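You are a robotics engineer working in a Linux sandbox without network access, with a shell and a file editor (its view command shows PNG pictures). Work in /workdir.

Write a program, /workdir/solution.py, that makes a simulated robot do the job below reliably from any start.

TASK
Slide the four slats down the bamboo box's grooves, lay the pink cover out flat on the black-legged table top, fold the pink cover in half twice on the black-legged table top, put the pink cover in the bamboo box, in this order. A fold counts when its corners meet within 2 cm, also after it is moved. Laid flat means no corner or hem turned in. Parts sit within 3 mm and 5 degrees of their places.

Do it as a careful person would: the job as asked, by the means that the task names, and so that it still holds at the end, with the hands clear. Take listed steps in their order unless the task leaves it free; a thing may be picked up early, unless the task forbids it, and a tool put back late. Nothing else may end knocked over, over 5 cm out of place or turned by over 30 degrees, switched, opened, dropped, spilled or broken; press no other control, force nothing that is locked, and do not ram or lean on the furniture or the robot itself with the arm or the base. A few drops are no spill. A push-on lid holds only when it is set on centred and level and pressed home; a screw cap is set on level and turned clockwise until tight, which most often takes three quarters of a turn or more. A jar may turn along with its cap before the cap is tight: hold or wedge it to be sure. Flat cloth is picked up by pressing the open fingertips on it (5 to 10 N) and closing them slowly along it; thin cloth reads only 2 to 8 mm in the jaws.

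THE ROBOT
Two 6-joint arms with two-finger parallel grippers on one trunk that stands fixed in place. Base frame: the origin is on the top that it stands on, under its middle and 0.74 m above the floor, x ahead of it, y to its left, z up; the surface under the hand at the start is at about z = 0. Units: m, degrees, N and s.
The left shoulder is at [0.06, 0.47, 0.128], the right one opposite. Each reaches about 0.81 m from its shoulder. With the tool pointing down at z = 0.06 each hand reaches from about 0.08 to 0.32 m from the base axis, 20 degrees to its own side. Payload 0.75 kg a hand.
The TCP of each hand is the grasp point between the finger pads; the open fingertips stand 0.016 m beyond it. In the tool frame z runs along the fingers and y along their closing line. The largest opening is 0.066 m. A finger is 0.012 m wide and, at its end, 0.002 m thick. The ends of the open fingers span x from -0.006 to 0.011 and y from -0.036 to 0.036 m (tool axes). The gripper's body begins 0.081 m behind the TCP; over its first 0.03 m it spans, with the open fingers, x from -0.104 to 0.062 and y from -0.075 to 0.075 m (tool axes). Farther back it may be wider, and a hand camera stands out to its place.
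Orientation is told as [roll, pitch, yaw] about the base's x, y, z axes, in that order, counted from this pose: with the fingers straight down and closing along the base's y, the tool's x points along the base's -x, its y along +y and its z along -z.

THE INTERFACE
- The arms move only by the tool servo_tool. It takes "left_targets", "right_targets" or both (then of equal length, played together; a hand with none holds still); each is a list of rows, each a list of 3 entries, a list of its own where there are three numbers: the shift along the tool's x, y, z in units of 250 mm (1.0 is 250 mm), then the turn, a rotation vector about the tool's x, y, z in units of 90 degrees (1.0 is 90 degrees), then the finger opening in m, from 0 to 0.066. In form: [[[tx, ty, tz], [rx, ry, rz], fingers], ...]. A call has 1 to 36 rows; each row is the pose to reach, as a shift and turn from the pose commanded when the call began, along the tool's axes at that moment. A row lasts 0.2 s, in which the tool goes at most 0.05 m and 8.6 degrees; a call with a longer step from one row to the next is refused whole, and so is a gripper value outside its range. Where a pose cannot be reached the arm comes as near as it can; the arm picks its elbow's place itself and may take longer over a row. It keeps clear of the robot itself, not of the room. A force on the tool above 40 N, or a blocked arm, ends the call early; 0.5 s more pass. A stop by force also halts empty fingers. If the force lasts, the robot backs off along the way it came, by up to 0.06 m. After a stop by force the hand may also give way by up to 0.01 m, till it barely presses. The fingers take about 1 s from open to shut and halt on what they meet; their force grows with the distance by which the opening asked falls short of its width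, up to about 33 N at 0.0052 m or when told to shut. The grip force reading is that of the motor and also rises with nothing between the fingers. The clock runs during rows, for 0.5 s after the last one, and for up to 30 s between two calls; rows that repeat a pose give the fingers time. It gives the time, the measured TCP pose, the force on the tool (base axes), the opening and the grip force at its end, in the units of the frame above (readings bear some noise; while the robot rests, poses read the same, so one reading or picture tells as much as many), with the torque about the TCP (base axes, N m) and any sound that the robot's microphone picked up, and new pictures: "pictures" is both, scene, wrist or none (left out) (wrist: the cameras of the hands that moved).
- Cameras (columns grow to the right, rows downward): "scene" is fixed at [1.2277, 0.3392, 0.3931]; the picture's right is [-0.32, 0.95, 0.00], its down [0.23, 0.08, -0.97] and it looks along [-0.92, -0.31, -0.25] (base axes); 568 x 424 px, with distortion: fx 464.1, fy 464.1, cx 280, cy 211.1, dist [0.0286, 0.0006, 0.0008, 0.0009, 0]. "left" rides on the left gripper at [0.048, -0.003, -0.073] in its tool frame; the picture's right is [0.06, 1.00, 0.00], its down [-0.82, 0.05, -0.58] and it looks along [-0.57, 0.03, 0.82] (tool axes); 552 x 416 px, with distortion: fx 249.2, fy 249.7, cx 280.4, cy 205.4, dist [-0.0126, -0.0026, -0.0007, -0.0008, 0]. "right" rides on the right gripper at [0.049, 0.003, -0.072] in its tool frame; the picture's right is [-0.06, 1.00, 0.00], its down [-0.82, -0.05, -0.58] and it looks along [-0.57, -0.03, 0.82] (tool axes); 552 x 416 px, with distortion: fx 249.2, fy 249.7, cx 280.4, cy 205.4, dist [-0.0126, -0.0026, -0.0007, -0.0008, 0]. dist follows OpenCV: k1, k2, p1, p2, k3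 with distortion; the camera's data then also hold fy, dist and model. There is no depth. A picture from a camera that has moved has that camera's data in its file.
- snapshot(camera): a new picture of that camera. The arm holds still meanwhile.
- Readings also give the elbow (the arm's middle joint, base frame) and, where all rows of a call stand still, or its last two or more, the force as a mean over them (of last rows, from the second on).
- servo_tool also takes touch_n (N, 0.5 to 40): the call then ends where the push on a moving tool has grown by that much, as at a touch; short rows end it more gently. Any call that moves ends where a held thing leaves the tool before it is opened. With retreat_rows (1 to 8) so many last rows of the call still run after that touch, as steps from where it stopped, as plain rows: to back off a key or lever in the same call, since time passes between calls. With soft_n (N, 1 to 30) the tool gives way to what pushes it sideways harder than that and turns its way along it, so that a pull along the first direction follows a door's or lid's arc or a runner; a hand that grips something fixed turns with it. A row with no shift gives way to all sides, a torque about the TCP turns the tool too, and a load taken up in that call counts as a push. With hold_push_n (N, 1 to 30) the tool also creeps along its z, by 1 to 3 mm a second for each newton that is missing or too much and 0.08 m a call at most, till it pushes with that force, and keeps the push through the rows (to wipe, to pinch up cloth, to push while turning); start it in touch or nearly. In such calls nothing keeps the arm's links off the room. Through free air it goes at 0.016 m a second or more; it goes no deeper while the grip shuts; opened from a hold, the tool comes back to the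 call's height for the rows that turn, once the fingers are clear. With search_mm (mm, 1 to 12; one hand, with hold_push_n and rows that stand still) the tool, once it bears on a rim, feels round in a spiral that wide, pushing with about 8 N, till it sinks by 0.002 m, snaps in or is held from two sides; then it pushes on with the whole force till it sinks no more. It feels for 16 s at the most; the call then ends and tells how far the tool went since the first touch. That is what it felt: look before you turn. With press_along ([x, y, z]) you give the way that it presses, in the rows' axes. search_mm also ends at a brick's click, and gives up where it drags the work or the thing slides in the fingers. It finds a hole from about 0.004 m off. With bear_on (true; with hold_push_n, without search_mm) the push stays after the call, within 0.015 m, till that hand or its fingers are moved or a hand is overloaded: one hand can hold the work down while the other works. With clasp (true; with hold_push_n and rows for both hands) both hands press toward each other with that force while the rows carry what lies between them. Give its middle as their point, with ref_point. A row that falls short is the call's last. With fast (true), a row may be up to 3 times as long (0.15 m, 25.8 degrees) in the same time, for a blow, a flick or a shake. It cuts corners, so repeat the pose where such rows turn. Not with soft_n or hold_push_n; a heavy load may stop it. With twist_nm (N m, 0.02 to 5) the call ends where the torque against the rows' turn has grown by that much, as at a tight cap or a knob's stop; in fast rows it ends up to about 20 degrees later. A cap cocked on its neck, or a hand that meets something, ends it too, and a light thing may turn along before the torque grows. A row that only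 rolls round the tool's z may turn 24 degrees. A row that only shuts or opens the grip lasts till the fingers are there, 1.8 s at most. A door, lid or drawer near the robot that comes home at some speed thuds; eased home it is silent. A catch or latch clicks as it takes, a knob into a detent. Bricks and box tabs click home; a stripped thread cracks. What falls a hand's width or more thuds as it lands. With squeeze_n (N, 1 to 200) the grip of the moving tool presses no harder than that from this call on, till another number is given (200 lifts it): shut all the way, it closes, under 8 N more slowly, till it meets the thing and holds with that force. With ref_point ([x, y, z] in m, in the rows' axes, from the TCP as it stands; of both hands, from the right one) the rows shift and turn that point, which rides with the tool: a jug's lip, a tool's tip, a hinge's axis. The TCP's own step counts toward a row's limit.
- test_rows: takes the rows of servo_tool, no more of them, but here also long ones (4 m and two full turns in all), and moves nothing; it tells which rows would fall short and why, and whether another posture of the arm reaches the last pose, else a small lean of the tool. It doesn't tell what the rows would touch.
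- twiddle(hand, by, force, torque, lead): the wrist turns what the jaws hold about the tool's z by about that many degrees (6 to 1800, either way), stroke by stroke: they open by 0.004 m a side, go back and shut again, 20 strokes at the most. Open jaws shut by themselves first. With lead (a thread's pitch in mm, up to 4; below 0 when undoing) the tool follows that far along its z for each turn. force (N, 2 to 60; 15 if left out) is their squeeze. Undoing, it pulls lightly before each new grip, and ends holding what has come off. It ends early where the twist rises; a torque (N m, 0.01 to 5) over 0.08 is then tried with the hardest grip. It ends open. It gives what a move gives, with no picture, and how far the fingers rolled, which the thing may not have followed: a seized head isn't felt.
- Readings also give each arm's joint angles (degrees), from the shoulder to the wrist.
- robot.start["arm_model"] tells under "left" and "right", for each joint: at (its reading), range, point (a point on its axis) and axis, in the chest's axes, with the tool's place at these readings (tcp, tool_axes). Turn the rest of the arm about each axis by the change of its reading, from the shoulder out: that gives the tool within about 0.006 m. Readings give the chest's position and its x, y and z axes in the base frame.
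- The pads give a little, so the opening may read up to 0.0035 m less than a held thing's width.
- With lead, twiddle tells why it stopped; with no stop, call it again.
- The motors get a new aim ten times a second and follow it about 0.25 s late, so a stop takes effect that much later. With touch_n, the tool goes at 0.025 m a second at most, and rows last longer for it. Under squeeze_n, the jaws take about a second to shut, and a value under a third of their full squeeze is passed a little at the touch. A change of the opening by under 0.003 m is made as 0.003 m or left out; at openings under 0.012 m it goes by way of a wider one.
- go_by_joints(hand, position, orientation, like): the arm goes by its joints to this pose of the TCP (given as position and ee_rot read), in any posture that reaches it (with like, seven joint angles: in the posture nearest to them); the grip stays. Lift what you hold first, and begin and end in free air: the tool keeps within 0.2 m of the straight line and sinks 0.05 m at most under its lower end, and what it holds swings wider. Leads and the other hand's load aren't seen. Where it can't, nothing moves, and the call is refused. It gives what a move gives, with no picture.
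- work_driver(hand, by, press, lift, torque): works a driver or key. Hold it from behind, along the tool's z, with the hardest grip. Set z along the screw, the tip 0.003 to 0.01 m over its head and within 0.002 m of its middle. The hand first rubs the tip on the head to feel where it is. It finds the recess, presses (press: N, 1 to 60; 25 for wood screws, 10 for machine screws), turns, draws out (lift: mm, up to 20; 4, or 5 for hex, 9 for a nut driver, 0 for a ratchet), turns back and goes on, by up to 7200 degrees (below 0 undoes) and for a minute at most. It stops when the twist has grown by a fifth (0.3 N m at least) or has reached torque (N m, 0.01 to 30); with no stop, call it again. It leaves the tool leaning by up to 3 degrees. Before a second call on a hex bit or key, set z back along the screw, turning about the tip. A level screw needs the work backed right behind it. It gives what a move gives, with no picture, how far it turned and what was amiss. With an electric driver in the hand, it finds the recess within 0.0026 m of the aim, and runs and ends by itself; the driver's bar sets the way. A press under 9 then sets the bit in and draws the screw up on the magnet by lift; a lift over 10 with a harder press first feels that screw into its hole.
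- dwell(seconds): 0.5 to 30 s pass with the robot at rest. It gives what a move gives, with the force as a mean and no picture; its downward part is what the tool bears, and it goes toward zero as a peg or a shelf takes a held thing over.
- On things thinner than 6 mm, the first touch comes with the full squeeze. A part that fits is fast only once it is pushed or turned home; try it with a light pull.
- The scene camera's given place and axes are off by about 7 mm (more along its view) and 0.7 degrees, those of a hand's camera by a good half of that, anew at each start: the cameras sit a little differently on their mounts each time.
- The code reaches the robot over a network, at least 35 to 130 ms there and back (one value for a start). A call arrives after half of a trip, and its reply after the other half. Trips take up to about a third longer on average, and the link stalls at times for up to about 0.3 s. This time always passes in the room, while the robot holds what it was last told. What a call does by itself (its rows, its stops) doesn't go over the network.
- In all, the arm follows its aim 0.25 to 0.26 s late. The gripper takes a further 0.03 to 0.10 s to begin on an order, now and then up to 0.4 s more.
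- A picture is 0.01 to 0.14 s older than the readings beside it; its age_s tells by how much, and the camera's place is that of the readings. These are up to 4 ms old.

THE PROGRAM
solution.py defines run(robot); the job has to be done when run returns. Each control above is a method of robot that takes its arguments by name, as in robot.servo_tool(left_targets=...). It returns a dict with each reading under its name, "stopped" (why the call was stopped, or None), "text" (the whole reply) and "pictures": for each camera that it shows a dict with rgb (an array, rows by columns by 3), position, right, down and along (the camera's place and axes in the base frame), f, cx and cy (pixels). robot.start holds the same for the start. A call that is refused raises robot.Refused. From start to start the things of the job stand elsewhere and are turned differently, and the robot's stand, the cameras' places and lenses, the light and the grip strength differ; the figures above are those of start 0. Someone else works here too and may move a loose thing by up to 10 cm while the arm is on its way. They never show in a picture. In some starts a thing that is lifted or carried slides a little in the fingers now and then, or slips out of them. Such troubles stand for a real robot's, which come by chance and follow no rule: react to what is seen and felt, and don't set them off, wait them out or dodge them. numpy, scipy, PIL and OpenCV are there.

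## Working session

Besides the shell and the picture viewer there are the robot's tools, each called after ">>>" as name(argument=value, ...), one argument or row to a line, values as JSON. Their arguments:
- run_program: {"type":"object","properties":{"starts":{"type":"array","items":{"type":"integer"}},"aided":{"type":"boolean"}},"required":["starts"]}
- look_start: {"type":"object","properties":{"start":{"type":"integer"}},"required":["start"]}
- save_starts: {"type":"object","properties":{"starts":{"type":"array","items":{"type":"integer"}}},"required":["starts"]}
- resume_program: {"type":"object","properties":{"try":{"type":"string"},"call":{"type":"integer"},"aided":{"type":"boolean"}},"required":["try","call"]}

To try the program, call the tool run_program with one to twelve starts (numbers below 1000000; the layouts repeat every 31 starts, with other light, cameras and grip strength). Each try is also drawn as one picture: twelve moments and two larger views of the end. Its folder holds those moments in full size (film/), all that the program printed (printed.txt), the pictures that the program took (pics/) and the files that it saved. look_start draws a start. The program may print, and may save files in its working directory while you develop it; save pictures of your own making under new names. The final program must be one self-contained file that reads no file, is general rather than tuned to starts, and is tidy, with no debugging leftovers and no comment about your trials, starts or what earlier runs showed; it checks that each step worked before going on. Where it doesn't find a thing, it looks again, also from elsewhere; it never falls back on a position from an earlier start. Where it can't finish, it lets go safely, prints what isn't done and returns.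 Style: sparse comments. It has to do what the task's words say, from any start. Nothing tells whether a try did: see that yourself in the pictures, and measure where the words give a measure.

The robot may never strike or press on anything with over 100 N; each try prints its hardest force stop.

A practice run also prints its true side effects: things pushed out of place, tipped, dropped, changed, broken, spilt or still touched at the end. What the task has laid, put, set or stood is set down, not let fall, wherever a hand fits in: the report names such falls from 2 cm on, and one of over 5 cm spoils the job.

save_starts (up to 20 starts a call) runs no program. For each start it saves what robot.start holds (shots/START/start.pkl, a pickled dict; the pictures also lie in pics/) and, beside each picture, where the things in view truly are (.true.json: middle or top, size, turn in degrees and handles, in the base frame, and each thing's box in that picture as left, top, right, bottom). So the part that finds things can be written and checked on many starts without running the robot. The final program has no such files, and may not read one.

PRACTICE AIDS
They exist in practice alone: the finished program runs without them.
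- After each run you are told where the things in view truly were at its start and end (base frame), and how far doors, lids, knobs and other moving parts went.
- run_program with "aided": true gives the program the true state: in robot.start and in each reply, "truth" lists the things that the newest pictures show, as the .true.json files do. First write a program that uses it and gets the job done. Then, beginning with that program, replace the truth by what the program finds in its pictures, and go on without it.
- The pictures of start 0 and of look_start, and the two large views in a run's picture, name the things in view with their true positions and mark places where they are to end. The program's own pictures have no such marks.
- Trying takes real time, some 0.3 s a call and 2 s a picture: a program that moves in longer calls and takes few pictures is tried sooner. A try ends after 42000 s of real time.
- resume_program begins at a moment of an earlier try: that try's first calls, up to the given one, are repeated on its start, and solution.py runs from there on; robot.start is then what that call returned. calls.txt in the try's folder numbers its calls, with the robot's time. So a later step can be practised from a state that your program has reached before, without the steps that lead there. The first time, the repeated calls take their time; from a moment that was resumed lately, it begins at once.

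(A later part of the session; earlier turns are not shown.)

```bash
cd /workdir && ls src exp dev && wc -l src/* && cat src/10_geom.py src/20_robot.py
```

```text
dev:
40_slats_v1.txt
an1.py
an2.py
an3.py
base0.py
build.sh
c.sh
cal.pkl
cal1.pkl
cal_010_1.pkl
cal_010_15.pkl
cal_010_2.pkl
cal_010_9.pkl
cases_011_start1.pkl
cases_011_start15.pkl
cases_011_start2.pkl
cases_011_start9.pkl
cases_012_start15.pkl
cases_012_start2.pkl
cases_012_start3.pkl
cases_012_start4.pkl
cases_012_start5.pkl
cases_012_start6.pkl
cl.py
crop.py
e1.py
e2.py
e3.py
e4.py
e5.py
ed.py
f1.py
fs.py
hook.py
hunt.py
kin0.py
l.sh
lib.py
m.png
m2.png
m_left.png
m_right.png
mont.py
plot.py
r.sh
replay.py
resume.py
sl.py
sl2.py
state.py
t1.py
t10.py
t11.py
t12.py
t13.py
t14.py
t15.py
t16.py
t17.py
t18.py
t19.py
t2.py
t20.py
t21.py
t22.py
t23.py
t24.py
t3.py
t30.py
t31.py
t32.py
t33.py
t34.py
t4.py
t40.py
t41.py
t42.py
t43.py
t44.py
t5.py
t6.py
t7.py
t8.py
t9.py
tops.sh
util.py
v.sh
vis0.py

exp:
c0.py
c1.py
c2.py
c3.py
c4.py
c5.py
c6.py
c7.py
c8.py
c9.py
d0.py
d1.py
d2.py
e0.py
e1.py
f0.py
f1.py
f2.py
full.py
g1.py
g2.py
g3.py
g4.py
h0.py

src:
10_geom.py
20_robot.py
30_vision.py
35_survey.py
38_stray.py
40_slats.py
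50_sight.py
60_cloth.py
90_main.py
  103 src/10_geom.py
  199 src/20_robot.py
  317 src/30_vision.py
  111 src/35_survey.py
   62 src/38_stray.py
  365 src/40_slats.py
  108 src/50_sight.py
  319 src/60_cloth.py
    5 src/90_main.py
 1589 total
"""Builds the bamboo box from its four slats, then spreads, folds and stows the pink cover."""
import itertools
import math

import cv2
import numpy as np

OPEN = 0.066
TIP = 0.016
DOWN = np.diag([-1.0, 1.0, -1.0])
UP = np.array([0.0, 0.0, 1.0])


class Failed(Exception):
    """The job can't be finished."""


class Slipped(Exception):
    """What was carried has left the hand."""


# ---------------------------------------------------------------- geometry

def rot(v):
    return cv2.Rodrigues(np.asarray(v, float))[0]


def rotvec(R):
    w = np.array([R[2, 1] - R[1, 2], R[0, 2] - R[2, 0], R[1, 0] - R[0, 1]]) / 2
    sin, cos = np.linalg.norm(w), (np.trace(R) - 1) / 2
    if sin > 1e-6:
        return w * math.atan2(sin, cos) / sin
    return w if cos > 0 else cv2.Rodrigues(np.ascontiguousarray(R))[0].ravel()


def pose(p=(0, 0, 0), R=None):
    T = np.eye(4)
    T[:3, 3] = p
    if R is not None:
        T[:3, :3] = R
    return T


def shift(x=0.0, y=0.0, z=0.0):
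    return pose((x, y, z))


def turn(roll=0.0, pitch=0.0, yaw=0.0):
    r, p, y = np.radians([roll, pitch, yaw])
    return pose(R=rot([0, 0, y]) @ rot([0, p, 0]) @ rot([r, 0, 0]))


def tool(p, yaw=0.0, pitch=0.0, roll=0.0):
    return pose(p, turn(roll, pitch, yaw)[:3, :3] @ DOWN)


def inv(T):
    return pose(-T[:3, :3].T @ T[:3, 3], T[:3, :3].T)


def nudge(v):
    return pose(v[:3], rot(v[3:]))


def gap(A, B):
    """The shift and turn from pose A to pose B, in A's axes."""
    D = inv(A) @ B
    return np.r_[D[:3, 3], rotvec(D[:3, :3])]


def carry(T, points):
    return np.asarray(points, float) @ T[:3, :3].T + T[:3, 3]


def skew(v):
    return np.array([[0, -v[2], v[1]], [v[2], 0, -v[0]], [-v[1], v[0], 0]])


def adjoint(T):
    R = T[:3, :3]
    return np.block([[R, skew(T[:3, 3]) @ R], [np.zeros((3, 3)), R]])


def spread(mm, degrees):
    return np.diag(np.r_[np.ones(3) * mm / 1000, np.radians(np.ones(3) * degrees)] ** 2)


def unit(v):
    return np.asarray(v, float) / (np.linalg.norm(v) + 1e-12)


def heading(v):
    return math.degrees(math.atan2(v[1], v[0]))


def wrap(degrees, period=360.0):
    return (degrees + period / 2) % period - period / 2


def on_table(T):
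    return shift(T[0, 3], T[1, 3]) @ turn(yaw=heading(T[:3, 0]))


# ---------------------------------------------------------------- arms

class Arm:
    """Kinematics of one arm, with its calibration and an estimate of the pose last commanded."""
    UPPER, FORE, HAND = np.array([0.06, 0.0, 0.3]), 0.3, 0.2
    LOW = np.radians([-172, -100, 20, -170, 8, -171])
    HIGH = np.radians([172, 68, 168, 170, 122, 171])

    def __init__(self, name, start):
        self.name = name
        self.shoulder = np.add(start['arm_model'][name]['point'][1], start['chest position'])
        self.side = math.copysign(1, self.shoulder[1])
        self.offsets, self.base, self.mount = np.zeros((3, 6))
        self.lean = np.zeros(6)
        self.update(start)
        self.opening = min(OPEN, self.width + 0.001)
        self.aim = self.command(self.q, self.lean)
        self.goal = self.pose
        self.lens = inv(self.read) @ camera_pose(start['pictures'][name])

    def update(self, reply):
        self.read = pose(reply[self.name + '_position'], turn(*reply[self.name + '_ee_rot'])[:3, :3] @ DOWN)
        self.q = self.solve(self.read)
        self.width = reply[self.name + '_gripper_width']
        self.force = np.array(reply[self.name + '_wrist_force'])

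    def chain(self, q):
        R1 = rot([0, 0, q[0]])
        R2 = R1 @ rot([0, q[1], 0])
        R3 = R1 @ rot([0, q[1] + q[2], 0])
        R4 = R3 @ rot([0, 0, q[3]])
        R5 = R4 @ rot([0, q[4], 0])
        elbow = self.shoulder + R2 @ self.UPPER
        wrist = elbow + self.FORE * R3[:, 2]
        T = pose(wrist + self.HAND * R5[:, 2], R5 @ rot([0, 0, q[5]]))
        axes = np.array([UP, R1[:, 1], R1[:, 1], R3[:, 2], R4[:, 1], R5[:, 2]])
        points = np.array([self.shoulder, self.shoulder, elbow, wrist, wrist, wrist])
        return T, np.vstack([np.cross(axes, T[:3, 3] - points).T, axes.T])

    def solve(self, T):
        w = T[:3, 3] - self.HAND * T[:3, 2] - self.shoulder
        a, b, d = np.linalg.norm(self.UPPER), self.FORE, np.linalg.norm(w)
        swing, line = math.atan2(w[1], w[0]), math.atan2(math.hypot(w[0], w[1]), w[2])
        upper = line - math.acos(np.clip((a * a + d * d - b * b) / (2 * a * d), -1, 1))
        fore = line + math.acos(np.clip((b * b + d * d - a * a) / (2 * b * d), -1, 1))
        lift = upper - math.atan2(self.UPPER[0], self.UPPER[2])
        W = (rot([0, 0, swing]) @ rot([0, fore, 0])).T @ T[:3, :3]
        return np.array([swing, lift, fore - lift, math.atan2(W[1, 2], W[0, 2]),
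                         math.acos(np.clip(W[2, 2], -1, 1)), math.atan2(W[2, 1], -W[2, 0])])

    @property
    def stand(self):
        return pose(self.shoulder) @ nudge(self.base) @ pose(-self.shoulder)

    def true_pose(self, q):
        return self.stand @ self.chain(q + self.offsets)[0]

    def joints_for(self, T):
        return self.solve(inv(self.stand) @ T) - self.offsets

    @property
    def pose(self):
        return self.true_pose(self.q)

    def margin(self, T):
        """Degrees that the nearest joint has left at this pose."""
        q = self.joints_for(T)
        return math.degrees(min((q - self.LOW).min(), (self.HIGH - q).min()))

    def command(self, q, lean):
        """The pose to command so that the soft, sticky joints come to rest at q."""
        reach = -self.chain(q)[1][2, 1]
        sag, play = [0, -3.0 * reach, 0, 0, 0, 0], np.array([0.17, 0.45 + 1.1 * abs(reach), 0.5, 0.2, 0.26, 0.23])
        return self.chain(q + np.radians(sag + play * lean))[0]

    def between(self, A, B):
        """Poses from A to B as a function of 0..1, rolling the way that the last joint allows."""
        axis = np.cross(A[:3, 2], B[:3, 2])
        swing = unit(axis) * math.atan2(np.linalg.norm(axis), A[:3, 2] @ B[:3, 2])
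        rest = (rot(swing) @ A[:3, :3]).T @ B[:3, :3]
        roll = math.atan2(rest[1, 0], rest[0, 0])

        def at(s, roll):
            return pose(A[:3, 3] + s * (B[:3, 3] - A[:3, 3]), rot(s * swing) @ A[:3, :3] @ rot([0, 0, s * roll]))

        last = [self.joints_for(at(s, roll))[5] for s in np.linspace(0, 1, 9)]
        if np.abs(np.diff(last)).max() > math.pi:
            roll -= 2 * math.pi * round((np.unwrap(last)[-1] - last[-1]) / (2 * math.pi))
        return (lambda s: at(s, roll)), math.degrees(math.hypot(np.linalg.norm(swing), roll))


class Rig:
    """Moves both arms along paths given as true poses, and takes pictures."""

    def __init__(self, robot):
        self.robot = robot
        self.left, self.right = Arm('left', robot.start), Arm('right', robot.start)
        self.arms = [self.left, self.right]
        self.stopped = None

    def other(self, arm):
        return self.right if arm is self.left else self.left

    def move(self, paths, grip=None, step=0.035, spin=7.0, hold=0, trust=0.5, slack=1.0, **options):
        """paths: arm -> pose or poses. trust: how far the readings correct the aim. slack: share of friction made up."""
        paths = {a: (p if isinstance(p, list) else [p]) for a, p in paths.items()}
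        tracks = {a: [] for a in paths}
        for i in range(max(map(len, paths.values()))):
            legs, count = {}, 1
            for a, path in paths.items():
                A, B = (tracks[a][-1] if i else a.goal), path[min(i, len(path) - 1)]
                legs[a], angle = a.between(A, B)
                count = max(count, math.ceil(np.linalg.norm(B[:3, 3] - A[:3, 3]) / step), math.ceil(angle / spin))
            for a in paths:
                tracks[a] += [legs[a](k / count) for k in range(1, count + 1)]
        plans = {}
        for a, track in tracks.items():
            q, lean, plans[a] = a.q, a.lean, []
            openings = grip.get(a) if isinstance(grip, dict) else grip
            openings = np.atleast_1d(a.opening if openings is None else openings)
            for k in range(max(len(track) + hold, len(openings))):
                T = track[min(k, len(track) - 1)]
                new = a.joints_for(T)
                lean = np.clip(lean + (new - q) / np.radians(0.06), -1, 1)
                q = new
                plans[a].append((a.command(q, slack * lean), openings[min(k, len(openings) - 1)], lean, T))
        return self.play(plans, trust, options)

    def play(self, plans, trust, options):
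        rows = {a: [] for a in plans}
        for k in range(max(map(len, plans.values()))):
            now = {a: plan[min(k, len(plan) - 1)] for a, plan in plans.items()}
            before = {a: rows[a][-1][0] if k else a.aim for a in plans}
            steps = {a: gap(before[a], now[a][0]) for a in plans}
            count = max(math.ceil(max(np.linalg.norm(v[:3]) / 0.049, np.linalg.norm(v[3:]) / 0.147, 1))
                        for v in steps.values())
            for a in plans:
                rows[a] += [(before[a] @ nudge(steps[a] * j / count), *now[a][1:]) for j in range(1, count + 1)]
        total = len(next(iter(rows.values())))
        size = 1
        first = 0
        while first < total:
            size = min(36, total - first)
            for a in plans:
                turned = np.cumsum([np.linalg.norm(gap(p[0], r[0])[3:]) for p, r in
                                    zip([(a.aim,)] + rows[a][first:], rows[a][first:first + size])])
                size = min(size, int((turned < 2.8).sum()))
            targets = {}
            for a in plans:
                moves = [(gap(a.aim, r[0]), r[1]) for r in rows[a][first:first + size]]
                targets[a.name + '_targets'] = [[(v[:3] / 0.25).tolist(), (v[3:] / (math.pi / 2)).tolist(),
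                                                 float(np.clip(g, 0, OPEN))] for v, g in moves]
            reply = self.robot.servo_tool(**targets, **options)
            first += size
            self.stopped = reply['stopped'] or ('out of reach' if 'out of reach' in reply['text'] else None)
            for a in self.arms:
                a.update(reply)
            for a in plans:
                a.aim, a.opening, a.lean, a.goal = rows[a][first - 1]
                if self.stopped or 'hold_push_n' in options:
                    a.lean, a.goal = np.zeros(6), a.pose
                    a.aim = a.command(a.q, a.lean)
                elif first == total:
                    a.aim = a.aim @ nudge(trust * gap(a.aim, a.command(a.q, a.lean)))
            log('  move', reply['time'], size, self.stopped, *[(a.name[0], r1(a.pose[:3, 3] * 1e3), r1((a.pose - a.goal)[:3, 3] * 1e3), r1(np.degrees(gap(a.goal, a.pose)[3:])), a.width, r1(a.force)) for a in plans])  #D
            if self.stopped:
                log('  STOP', [l for l in reply['text'].split('\n') if not l.startswith(('left_', 'right_', 'time', 'chest')) and 'allow a turn' not in l])  #D
                return False
        return True

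    def settle(self, goals, within=0.001, lever=0.1, tries=6):
        """Corrects in free air till each hand is this close to its goal."""
        for _ in range(tries):
            errors = {a: gap(T, a.pose) for a, T in goals.items()}
            far = {a: goals[a] for a, e in errors.items()
                   if max(np.linalg.norm(e[:3]), lever * np.linalg.norm(e[3:])) > within}
            if not far:
                return True
            for a in far:
                a.aim = a.command(a.q, 0.6 * a.lean)
            if not self.move(far, hold=1, trust=1.0, slack=0.6):
                return False
        return False

    def grip(self, openings, **options):
        plans = {a: [(a.aim, g, a.lean, a.goal) for g in np.atleast_1d(gs)] for a, gs in openings.items()}
        return self.play(plans, 0.0, options)

    def let_go(self):
        """Opens both hands and draws them back and up."""
        self.grip({a: min(OPEN, max(a.opening, a.width + 0.025)) for a in self.arms})
        for a in self.arms:
            T = a.pose @ shift(z=-0.04 * (a.pose[2, 3] < 0.2))
            self.move({a: [T, shift(z=max(0, 0.2 - T[2, 3])) @ T]}, step=0.02)

    def look(self, arm):
        return View(self.robot.snapshot(camera=arm.name)['pictures'][arm.name], arm)
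```

```bash
cd /workdir && cat src/40_slats.py
```

```text
# ---------------------------------------------------------------- the slats

class Slats:
    """One hand draws each slat from the rack and passes it to the other, which slides it into the box."""
    GIVE = tool((0.093, 0, 0.013), 0, 20)
    TAKE = tool((-0.021, 0, 0.012), 180, 7)
    AJAR = 0.03
    RIM = LEDGE - FLOOR

    def __init__(self, rig, site):
        self.rig, self.site = rig, site
        self.giver, self.taker = site.nearest['rack'], site.nearest['box']
        self.link = np.eye(4)
        self.drift = np.eye(4)
        self.box = self.seat = self.side = self.flip = self.taken = self.held = self.slip = None

    @staticmethod
    def holds(arm):
        return 0.002 < arm.width < 0.009

    def keep(self, arm):
        if arm.width < 0.002:
            raise Slipped

    def draw_out(self):
        rig, site, arm = self.rig, self.site, self.giver
        slot = min(site.slots, key=lambda k: arm.side * (site.places['rack'] @ slot_pose(k))[1, 3])
        for _ in range(4):
            rack = site.places['rack']
            rig.move({arm: vantage(rack[:3, 3], wrap(heading(rack[:3, 0]), 180), 10, 0.27)}, grip=OPEN, hold=2)
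            fit = site.sight(arm, 'rack')
            log('   share', [round(fit.share(k), 2) for k in site.slots], site.slots.index(slot))  #D
            if np.linalg.norm(gap(rack, fit.T)[:3]) > 0.02:
                continue
            if fit.share(slot) < 0.3:
                break
            slat = fit.T @ slot_pose(slot)
            grasp = slat @ turn(yaw=180 * (slat[0, 0] < 0)) @ self.GIVE
            rig.move({arm: shift(z=0.045) @ grasp}, grip=self.AJAR)
            if rig.move({arm: grasp}, step=0.015, touch_n=14):
                rig.settle({arm: grasp}, 0.0015)
                rig.grip({arm: 0.0})
                if self.holds(arm):
                    rig.move({arm: shift(z=0.075) @ grasp}, step=0.02)
                    if self.holds(arm):
                        return site.slots.remove(slot)
            rig.grip({arm: self.AJAR})
            rig.move({arm: shift(z=0.075) @ grasp})
        site.slots.remove(slot)
        raise Slipped

    def rehearse(self, side):
        """Sights the box from just above where the next slat goes, in the posture that will insert it."""
        arm = self.taker
        for _ in range(3):
            seat = self.site.places['box'] @ wall_pose(side)
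            self.side, self.flip = side, turn(yaw=180 * (seat[:3, 0] @ (seat[:3, 3] - arm.shoulder) > 0))
            self.rig.move({arm: seat @ self.flip @ vantage((0.02, 0, 0), 180, 10, 0.26)}, grip=OPEN, hold=2)
            self.set_box(self.site.sight(arm, 'box').T)
            if np.linalg.norm(gap(seat, self.seat)[:3]) < 0.02:
                break

    def set_box(self, box):
        self.box, self.seat = box, box @ wall_pose(self.side) @ self.flip

    def hand_over(self, holder, hold, want, side):
        """The other hand sights the slat from this side and takes it. hold, want: the hands' poses in the slat's axes."""
        rig, arm, A = self.rig, self.rig.other(holder), adjoint(hold)
        for roll, pivot in ((30, 4), (42, 10), (20, 20)):
            rig.move({arm: holder.goal @ inv(hold) @ turn(roll=roll * side) @ vantage((0.02, 0, 0), 180, 35, 0.23)}, grip=OPEN, hold=2)
            self.keep(holder)
            view, guess = rig.look(arm), holder.pose @ inv(hold)
            doubt = spread(3, 1) + A @ spread((3, 0, 3), (100 * holder.width, pivot, 0)) @ A.T
            fit = best_fit(view, slat_shape(view, guess), guess, doubt, 0.8, 5 * pivot)
            e = gap(guess, fit.T); log('pass', round(fit.score, 2), fit.count, r1(e[:3] * 1e3), np.round(np.degrees(e[3:]), 2)); show('pass', draw(fit))  #D
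            if fit.score < 0.55:
                continue
            given, grasp = inv(holder.pose) @ fit.T, fit.T @ want
            rig.move({arm: [grasp @ shift(z=-0.06), grasp]}, grip=self.AJAR, step=0.025)
            rig.settle({arm: grasp}, 0.0012)
            rig.grip({arm: 0.0})
            if self.holds(arm):
                self.held = nudge(gap(arm.pose, holder.pose @ given @ want) * [1, 0, 1, 0, 1, 0]) @ inv(want)
                rig.grip({holder: min(OPEN, holder.width + 0.025)})
                return rig.move({holder: holder.goal @ shift(z=-0.06)})
            rig.grip({arm: self.AJAR})
            rig.move({arm: grasp @ shift(z=-0.06)})
        rig.move({arm: self.site.rest(arm)})
        rig.move({holder: shift(-0.1, 0, 0.03 - holder.goal[2, 3]) @ holder.goal}, step=0.01, touch_n=8)
        raise Slipped

    def pass_over(self):
        giver = self.giver
        spots = ((0.14, 45), (-0.07, 90))
        self.rig.move({giver: [shift(0.3, y * giver.side, 0.16) @ turn(yaw=yaw * giver.side) @ self.GIVE for y, yaw in spots]})
        self.keep(giver)
        self.hand_over(giver, self.GIVE, self.TAKE, giver.side)

    def find_stray(self):
        """Looks over the table for a slat that has fallen, then closely from several sides."""
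        rig, site, views = self.rig, self.site, []
        for x, y, yaw, pitch in ((0.33, 0.3, 0, 10), (0.3, 0.05, -90, -15), (0.48, 0.25, 0, 0), (0.22, 0.25, 60, 10)):
            rig.move({a: vantage((x, y * a.side, 0), yaw * a.side, pitch, 0.38) for a in rig.arms}, grip=OPEN, hold=2)
            views += [rig.look(a) for a in rig.arms]
            stray = Stray(views, site)
            log('STRAY', len(views), stray.support.round(2), r1(stray.T[:3, 3] * 1e3))  #D
            if stray.support.max() < 0.5:
                continue
            middle, close = stray.T[:3, 3], []
            arm = min(rig.arms, key=lambda a: np.linalg.norm(a.shoulder - middle))
            rig.move({a: site.rest(a) for a in rig.arms})
            for yaw, pitch, roll in ((-90, -15, 0), (0, -5, -10), (-20, 25, -15), (70, 0, 0), (0, 20, 25), (-130, -10, -15), (-50, -25, 0)):
                T = vantage(middle, yaw * arm.side, pitch, 0.3, roll * arm.side)
                if arm.margin(T) > 5 and len(close) < 4:
                    rig.move({arm: T}, hold=2)
                    close.append(rig.look(arm))
            stray = Stray(close or views, site)
            stray_seen(stray, rig, site)  #D
            rig.move({arm: site.rest(arm)})
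            if stray.support.mean() > 0.45:
                return stray.T
        raise Failed('a slat has fallen and was not found again')

    def clash(self, T, opening):
        """How many points of the open hand would lie in the table, the box or the rack."""
        fingers = [(x, y * (opening / 2 + 0.002 + k * d), TIP - d) for x in (-0.007, 0.007) for y in (-1, 1)
                   for d in np.arange(0, 0.09, 0.006) for k in (0, 0.18, 0.35)]
        body = [(x, y, -0.081) for x in np.linspace(-0.104, 0.062, 16) for y in np.linspace(-0.075, 0.075, 15)]
        points = carry(T, fingers + body)
        count = (points[:, 2] < -0.006).sum()
        for name in self.site.PERIOD:
            blocks, P = np.array(self.site.shape(name).blocks), carry(inv(self.site.places[name]), points)[:, None]
            count += ((P > blocks[:, 0] - [0.003, 0.003, 0]) & (P < blocks[:, 1] + [0.003, 0.003, -0.006])).all(2).sum()
        return count

    def pick_up(self, slat, rank):
        """Takes a fallen slat by its faces if it stands on edge, else across its width; tells by which hand and how."""
        rig, options = self.rig, []
        for arm, roll, yaw, x in itertools.product(rig.arms, (0, 90, 180, 270), (0, 180), (0.03, 0.05, 0.08)):
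            F, wide = slat @ turn(roll, 0, yaw), roll % 180 > 0
            dip = min(0.009, carry(F, (x, 0, 0))[2] + 0.001)
            hold = tool((x, 0, TIP - dip), 0, 15) if wide else self.GIVE if arm is self.giver else self.TAKE
            T, opening = F @ hold, OPEN if wide else self.AJAR
            if (wide or x == 0.05) and T[2, 2] < -0.5 and min(arm.margin(T), arm.margin(T @ shift(z=-0.05)), arm.margin(shift(z=0.1) @ T)) > 3:
                cost = self.clash(T, opening) + 20 * T[2, 2] + 50 * abs(x - 0.05) + np.linalg.norm(T[:3, 3] - arm.shoulder)
                options.append((cost, arm, T, hold, opening))
        if not options:
            raise Failed('a fallen slat lies out of reach')
        options.sort(key=lambda o: o[0])
        log('GRIPS', [(round(o[0], 1), o[1].name[0], o[4], round(o[3][0, 3], 2)) for o in options[:5]])  #D
        _, arm, T, hold, opening = options[rank % len(options)]
        rig.move({rig.other(arm): self.site.rest(rig.other(arm)), arm: [shift(z=0.08) @ T @ shift(z=-0.05), T @ shift(z=-0.03)]}, grip=opening)
        rig.settle({arm: T @ shift(z=-0.03)}, 0.0015, tries=3)
        rig.move({arm: T}, step=0.006, trust=0, touch_n=14, hold=1)
        rig.grip({arm: 0.0})
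        log('PICK', arm.name, arm.width)  #D
        if not (0.046 < arm.width < 0.056 if opening == OPEN else self.holds(arm)):
            raise Slipped
        hold = hold @ inv(T) @ arm.pose
        rig.move({arm: shift(z=0.1) @ T}, step=0.015)
        peek(rig, 'picked')  #D
        self.keep(arm)
        return arm, hold

    def present(self, holder, hold):
        """Turns a slat that is held across its width so that the other hand can take it by its faces."""
        arm, options = self.rig.other(holder), []
        want = self.TAKE if arm is self.taker else turn(yaw=180) @ self.GIVE
        for x, yaw in itertools.product((0.3, 0.35, 0.4), (0, 180)):
            F = shift(x, 0, 0.17) @ turn(roll=-45 * holder.side) @ turn(yaw=yaw)
            edge = turn(roll=-90 * np.sign(F[2, 1]))
            poses = [F @ edge @ want, F @ edge @ turn(roll=30 * np.sign(F[2, 1]) * -1) @ vantage((0.02, 0, 0), 180, 35, 0.23)]
            options.append((min(holder.margin(F @ hold), *map(arm.margin, poses)), F, inv(edge) @ hold))
        margin, F, upright = max(options, key=lambda o: o[0])
        log('PRESENT', [round(o[0]) for o in options])  #D
        self.rig.move({holder: F @ hold}, step=0.025, spin=5)
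        self.hand_over(holder, upright, want, np.sign(upright[1, 2]))
        self.rig.move({holder: self.site.rest(holder)})
        return arm

    def recover(self, side, rank):
        """Gets a fallen slat back into the inserting hand; False if it has fallen into its grooves."""
        slat = self.find_stray()
        self.rehearse(side)
        corners = carry(inv(self.seat) @ slat, np.array(list(itertools.product((-1, 1), repeat=3))) * SLAT / 2)
        if np.abs(corners[:, 1]).max() < 0.012 and corners[:, 2].max() < SLAT[2] / 2 + 0.03:
            return False
        arm, hold = self.pick_up(slat, rank)
        self.held = inv(hold)
        if not self.holds(arm):
            arm = self.present(arm, hold)
        if arm is self.giver:
            self.pass_over()
        return True

    def check_grip(self):
        """Measures the slat's sideways place in the jaws with that hand's own camera."""
        view = self.rig.look(self.taker)
        T = view.hand @ self.held
        fit = Fit(view, slat_shape(view, T), T, spread((0.01, 1.5, 0.01), (0.01, 0.01, 0.7)))
        e = gap(view.hand @ self.held, fit.T); log('own', round(fit.score, 2), fit.count, r1(e[:3] * 1e3), np.round(np.degrees(e[3:]), 2))  #D
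        if fit.score > 0.5:
            self.held = inv(view.hand) @ fit.T
        self.taken, self.slip = self.held, np.zeros(2)

    def post_watcher(self):
        middle, wall = self.box[:3, 3], self.seat[:3, 3]
        for share in (0.45, 0.3, 0.15, 0):
            eye = middle + [share * (middle - wall)[0], 0.34 * self.giver.side, 0]
            yaw = heading(0.3 * middle + 0.7 * wall - eye)
            T = shift(eye[0], eye[1]) @ turn(yaw=yaw) @ tool((0.085, 0, 0.17), 0, -52)
            if self.giver.margin(T) > 12:
                break
        self.rig.move({self.giver: T}, grip=OPEN, hold=3)

    def outline(self, box, T, slips, pad=np.eye(4)):
        """Fits the slat, which has risen and pivoted about pad from pose T by one of these slips."""
        poses = np.array([T @ shift(z=rise) @ pad @ turn(pitch=pivot) @ inv(pad) for rise, pivot in slips])
        shape = slat_shape(box.view, poses[len(poses) // 2], box.T)
        offsets = [shift(x, y) for x in (-0.0015, 0, 0.0015) for y in (-0.0015, 0, 0.0015)]
        merit = np.array([edge_strength(box.view, shape, poses @ offset) for offset in offsets])
        j, k = np.unravel_index(merit.argmax(), merit.shape)
        T = poses[k] @ offsets[j]
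        return Fit(box.view, slat_shape(box.view, T, box.T), T, spread((1.2, 1, 0.8), (0.5, 0.3, 0.2)), (2, 2)), np.array(slips[k])

    def ends(self, slat):
        """Heights of a slat's lower corners above the narrow part of the grooves."""
        return carry(inv(self.box) @ slat, np.array([(1, 0, -1), (-1, 0, -1)]) * SLAT / 2)[:, 2] - LEDGE

    def watch(self, first=False):
        """Follows the box and the slat's slip in the jaws with the free hand's camera."""
        self.keep(self.taker)
        box = self.site.sight(self.giver, 'box')
        link = gap(box.T, self.box)
        if first and np.linalg.norm(link[:3]) < 0.006 and abs(link[5]) < 0.03:
            self.link = nudge(link)
        if not first and np.linalg.norm(gap(self.box, box.T @ self.link)[:3]) < 0.015:
            self.drift = on_table(box.T @ self.link) @ inv(on_table(self.box)) @ self.drift
        self.set_box(box.T @ self.link)
        log('   link', r1(link[:3] * 1e3), r1(np.degrees(link[3:])))  #D
        hand = box.T @ inv(self.box) @ self.taker.pose
        slips = [self.slip + (rise, pivot) for rise in np.arange(-0.014, 0.0141, 0.001) for pivot in np.arange(-10, 10.1, 0.5)]
        fit, slip = self.outline(box, hand @ self.taken, slips, pose((inv(self.taken) @ shift(z=0.006))[:3, 3]))
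        if fit.score > 0.45:
            self.slip, self.held = slip, self.taken @ nudge(gap(hand @ self.taken, fit.T) * [1, 0, 1, 0, 1, 0])
        e = gap(self.seat, self.taker.pose @ self.held); log('   ends', r1(self.ends(self.taker.pose @ self.held) * 1e3), 'est', r1(e[:3] * 1e3 + [0, 0, 35]), r1(np.degrees(e[3:])), 'fit', round(fit.score, 2), r1(slip * [1e3, 1]), 'true', [(t['centre'], t['yaw'], t['tilt']) for t in truth('side slat') if t['centre'][1] < -0.2 and np.linalg.norm(np.subtract(t['centre'][:2], self.seat[:2, 3])) < 0.05], [t['centre'][:2] for t in truth('bamboo box')]); show('watch', draw(fit))  #D
        return self.ends(self.taker.pose @ self.held)

    def at(self, height, along=0.0, tilt=0.0):
        return self.seat @ nudge([along, 0, height, 0, tilt, 0]) @ inv(self.held)

    def jiggle(self, depth, tilt, toward, size, count=19):
        """Lowers the slat lightly, leaning toward one end and sweeping the other one sideways."""
        arm, path = self.taker, []
        start = gap(self.seat, arm.pose @ self.held) * [0, 0, 1, 0, 1, 0]
        goal = np.array([0, 0, self.RIM - depth, 0, tilt, 0])
        for k in range(1, count + 1):
            swing = 0.5 * size * math.sin(2 * math.pi * k / 8) * min(1, (count - k) / 3)
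            shake = np.array([(1.2 * size - 0.0014) * toward, swing, 0, 0, 0, -toward * swing / (SLAT[0] / 2)])
            path.append(self.seat @ nudge(start + (goal - start) * min(1, k / (0.75 * count)) + shake) @ inv(self.held))
        self.rig.move({arm: path}, trust=0.5)
        if arm.force[2] > 3.5:
            arm.aim = shift(z=-0.5 * (arm.pose - arm.goal)[2, 3] - max(0, arm.force[2] - 6) / 1500) @ arm.aim

    def thread(self):
        """Feels first one end of the slat into its groove, then the other."""
        above = self.at(self.RIM + 0.011, -0.002, 0.045)
        self.rig.move({self.taker: above}, hold=1)
        self.rig.settle({self.taker: above}, 0.001, 0.12)
        pivot, tries = self.slip[1], [0, 0, 0]
        while True:
            ends = self.watch()
            if ends.max() < -0.014:
                return True
            stage = 2 if ends.max() < -0.006 else int(ends.min() < -0.0025)
            tries[stage] += 1
            size = 0.0025 + 0.0005 * tries[stage]
            if abs(self.slip[1] - pivot) > 11 or tries[stage] > 4:
                return False
            if stage == 0:
                self.jiggle(-0.5 * max(ends[0], 0) * (ends[0] < 0.005), 0.045, -1, size)
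            elif stage == 1:
                toward = np.clip((ends[1] - ends[0]) / 0.004, -1, 1) * (ends.max() > -0.0015)
                self.jiggle(0.005 - min(ends.max(), 0), 0, toward, size)
            else:
                self.jiggle(0.023, 0, 0, 0.001, 8)

    def level(self):
        """Stands the slat on the posts, beside the grooves, to turn it back straight in the jaws."""
        rig, arm = self.rig, self.taker
        beside = self.seat @ shift(0, 0.006, POST_TOP - FLOOR)
        rig.move({arm: shift(z=0.008) @ beside @ inv(self.held)}, hold=1)
        self.held, self.slip = self.taken @ shift(z=self.slip[0]), self.slip * [1, 0]
        rig.move({arm: shift(z=-0.003) @ beside @ inv(self.held)}, step=0.003, spin=1.5, trust=0, hold=1)
        rig.move({arm: self.at(self.RIM + 0.02)}, hold=1)

    def undo_drift(self):
        """Slides the box, by the slat in its grooves, back to where it stood before the threading nudged it."""
        arm, back = self.taker, inv(self.drift)
        off = gap(self.box, back @ self.box)
        log('   drift', r1(off[:2] * 1e3), r1(np.degrees(off[5])))  #D
        if np.linalg.norm(off[:2]) > 0.008 or abs(off[5]) > 0.07:
            self.rig.move({arm: shift(z=0.003) @ back @ arm.pose}, step=0.003, spin=1, trust=0, hold=1)
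            self.site.places['box'] = on_table(back @ self.site.places['box'])
            self.drift = np.eye(4)

    def insert(self):
        rig, arm = self.rig, self.taker
        rig.move({arm: [self.at(0.12), self.at(self.RIM + 0.02)]})
        self.keep(arm)
        self.post_watcher()
        self.check_grip()
        for attempt in range(8):
            self.watch(attempt == 0)
            if self.thread():
                rig.move({arm: self.at(-0.005)}, step=0.002, trust=0, touch_n=8)
                if self.watch().max() < 0.012 - self.RIM:
                    self.undo_drift()
                    rig.grip({arm: self.AJAR})
                    return rig.move({arm: shift(z=0.08) @ arm.goal})
            rig.move({arm: shift(z=0.015 - self.ends(arm.pose @ self.held).min()) @ arm.goal}, step=0.01, hold=1)
            self.level()
        raise Failed('a slat would not go down its grooves')

    def press_home(self):
        """Checks that the slat stands on the box's floor, and presses its higher end down if not."""
        rig, arm = self.rig, self.taker
        for _ in range(3):
            box = self.site.sight(self.giver, 'box')
            self.set_box(box.T @ self.link)
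            slips = [(rise, pivot) for rise in np.arange(-0.002, 0.0161, 0.001) for pivot in np.arange(-3, 3.1, 0.5)]
            fit, _ = self.outline(box, box.T @ inv(self.box) @ self.seat, slips)
            ends = self.ends(self.box @ inv(box.T) @ fit.T) + self.RIM
            log('   home', r1(ends * 1e3), round(fit.score, 2), fit.count)  #D
            if ends.mean() < 0.003 and fit.score > 0.45:
                return
            top = self.seat @ shift(-0.03, 0, SLAT[2] / 2 + TIP) @ pose(R=self.TAKE[:3, :3])
            rig.move({arm: shift(z=0.03) @ top}, grip=0.0, hold=4)
            rig.move({arm: shift(z=-0.006) @ top}, step=0.003, touch_n=10)
            rig.move({arm: shift(z=0.06) @ top})
        print('A slat may not be fully home.')

    def place(self, side):
        for attempt in range(8):
            try:
                if attempt == 0:
                    self.rehearse(side)
                    self.draw_out()
                    self.pass_over()
                elif not self.recover(side, max(0, attempt - 3)):
                    return self.post_watcher()
                return self.insert()
            except Slipped:
                log('SLIPPED', [a.width for a in self.rig.arms])  #D
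                self.rig.let_go()
        raise Failed('a fallen slat could not be picked up again')

    def run(self):
        box = self.site.places['box']
        for side in sorted(range(4), key=lambda k: self.giver.side * (box @ wall_pose(k))[1, 3]):
            self.place(side)
            self.press_home()
            self.site.walls.append(side)
```

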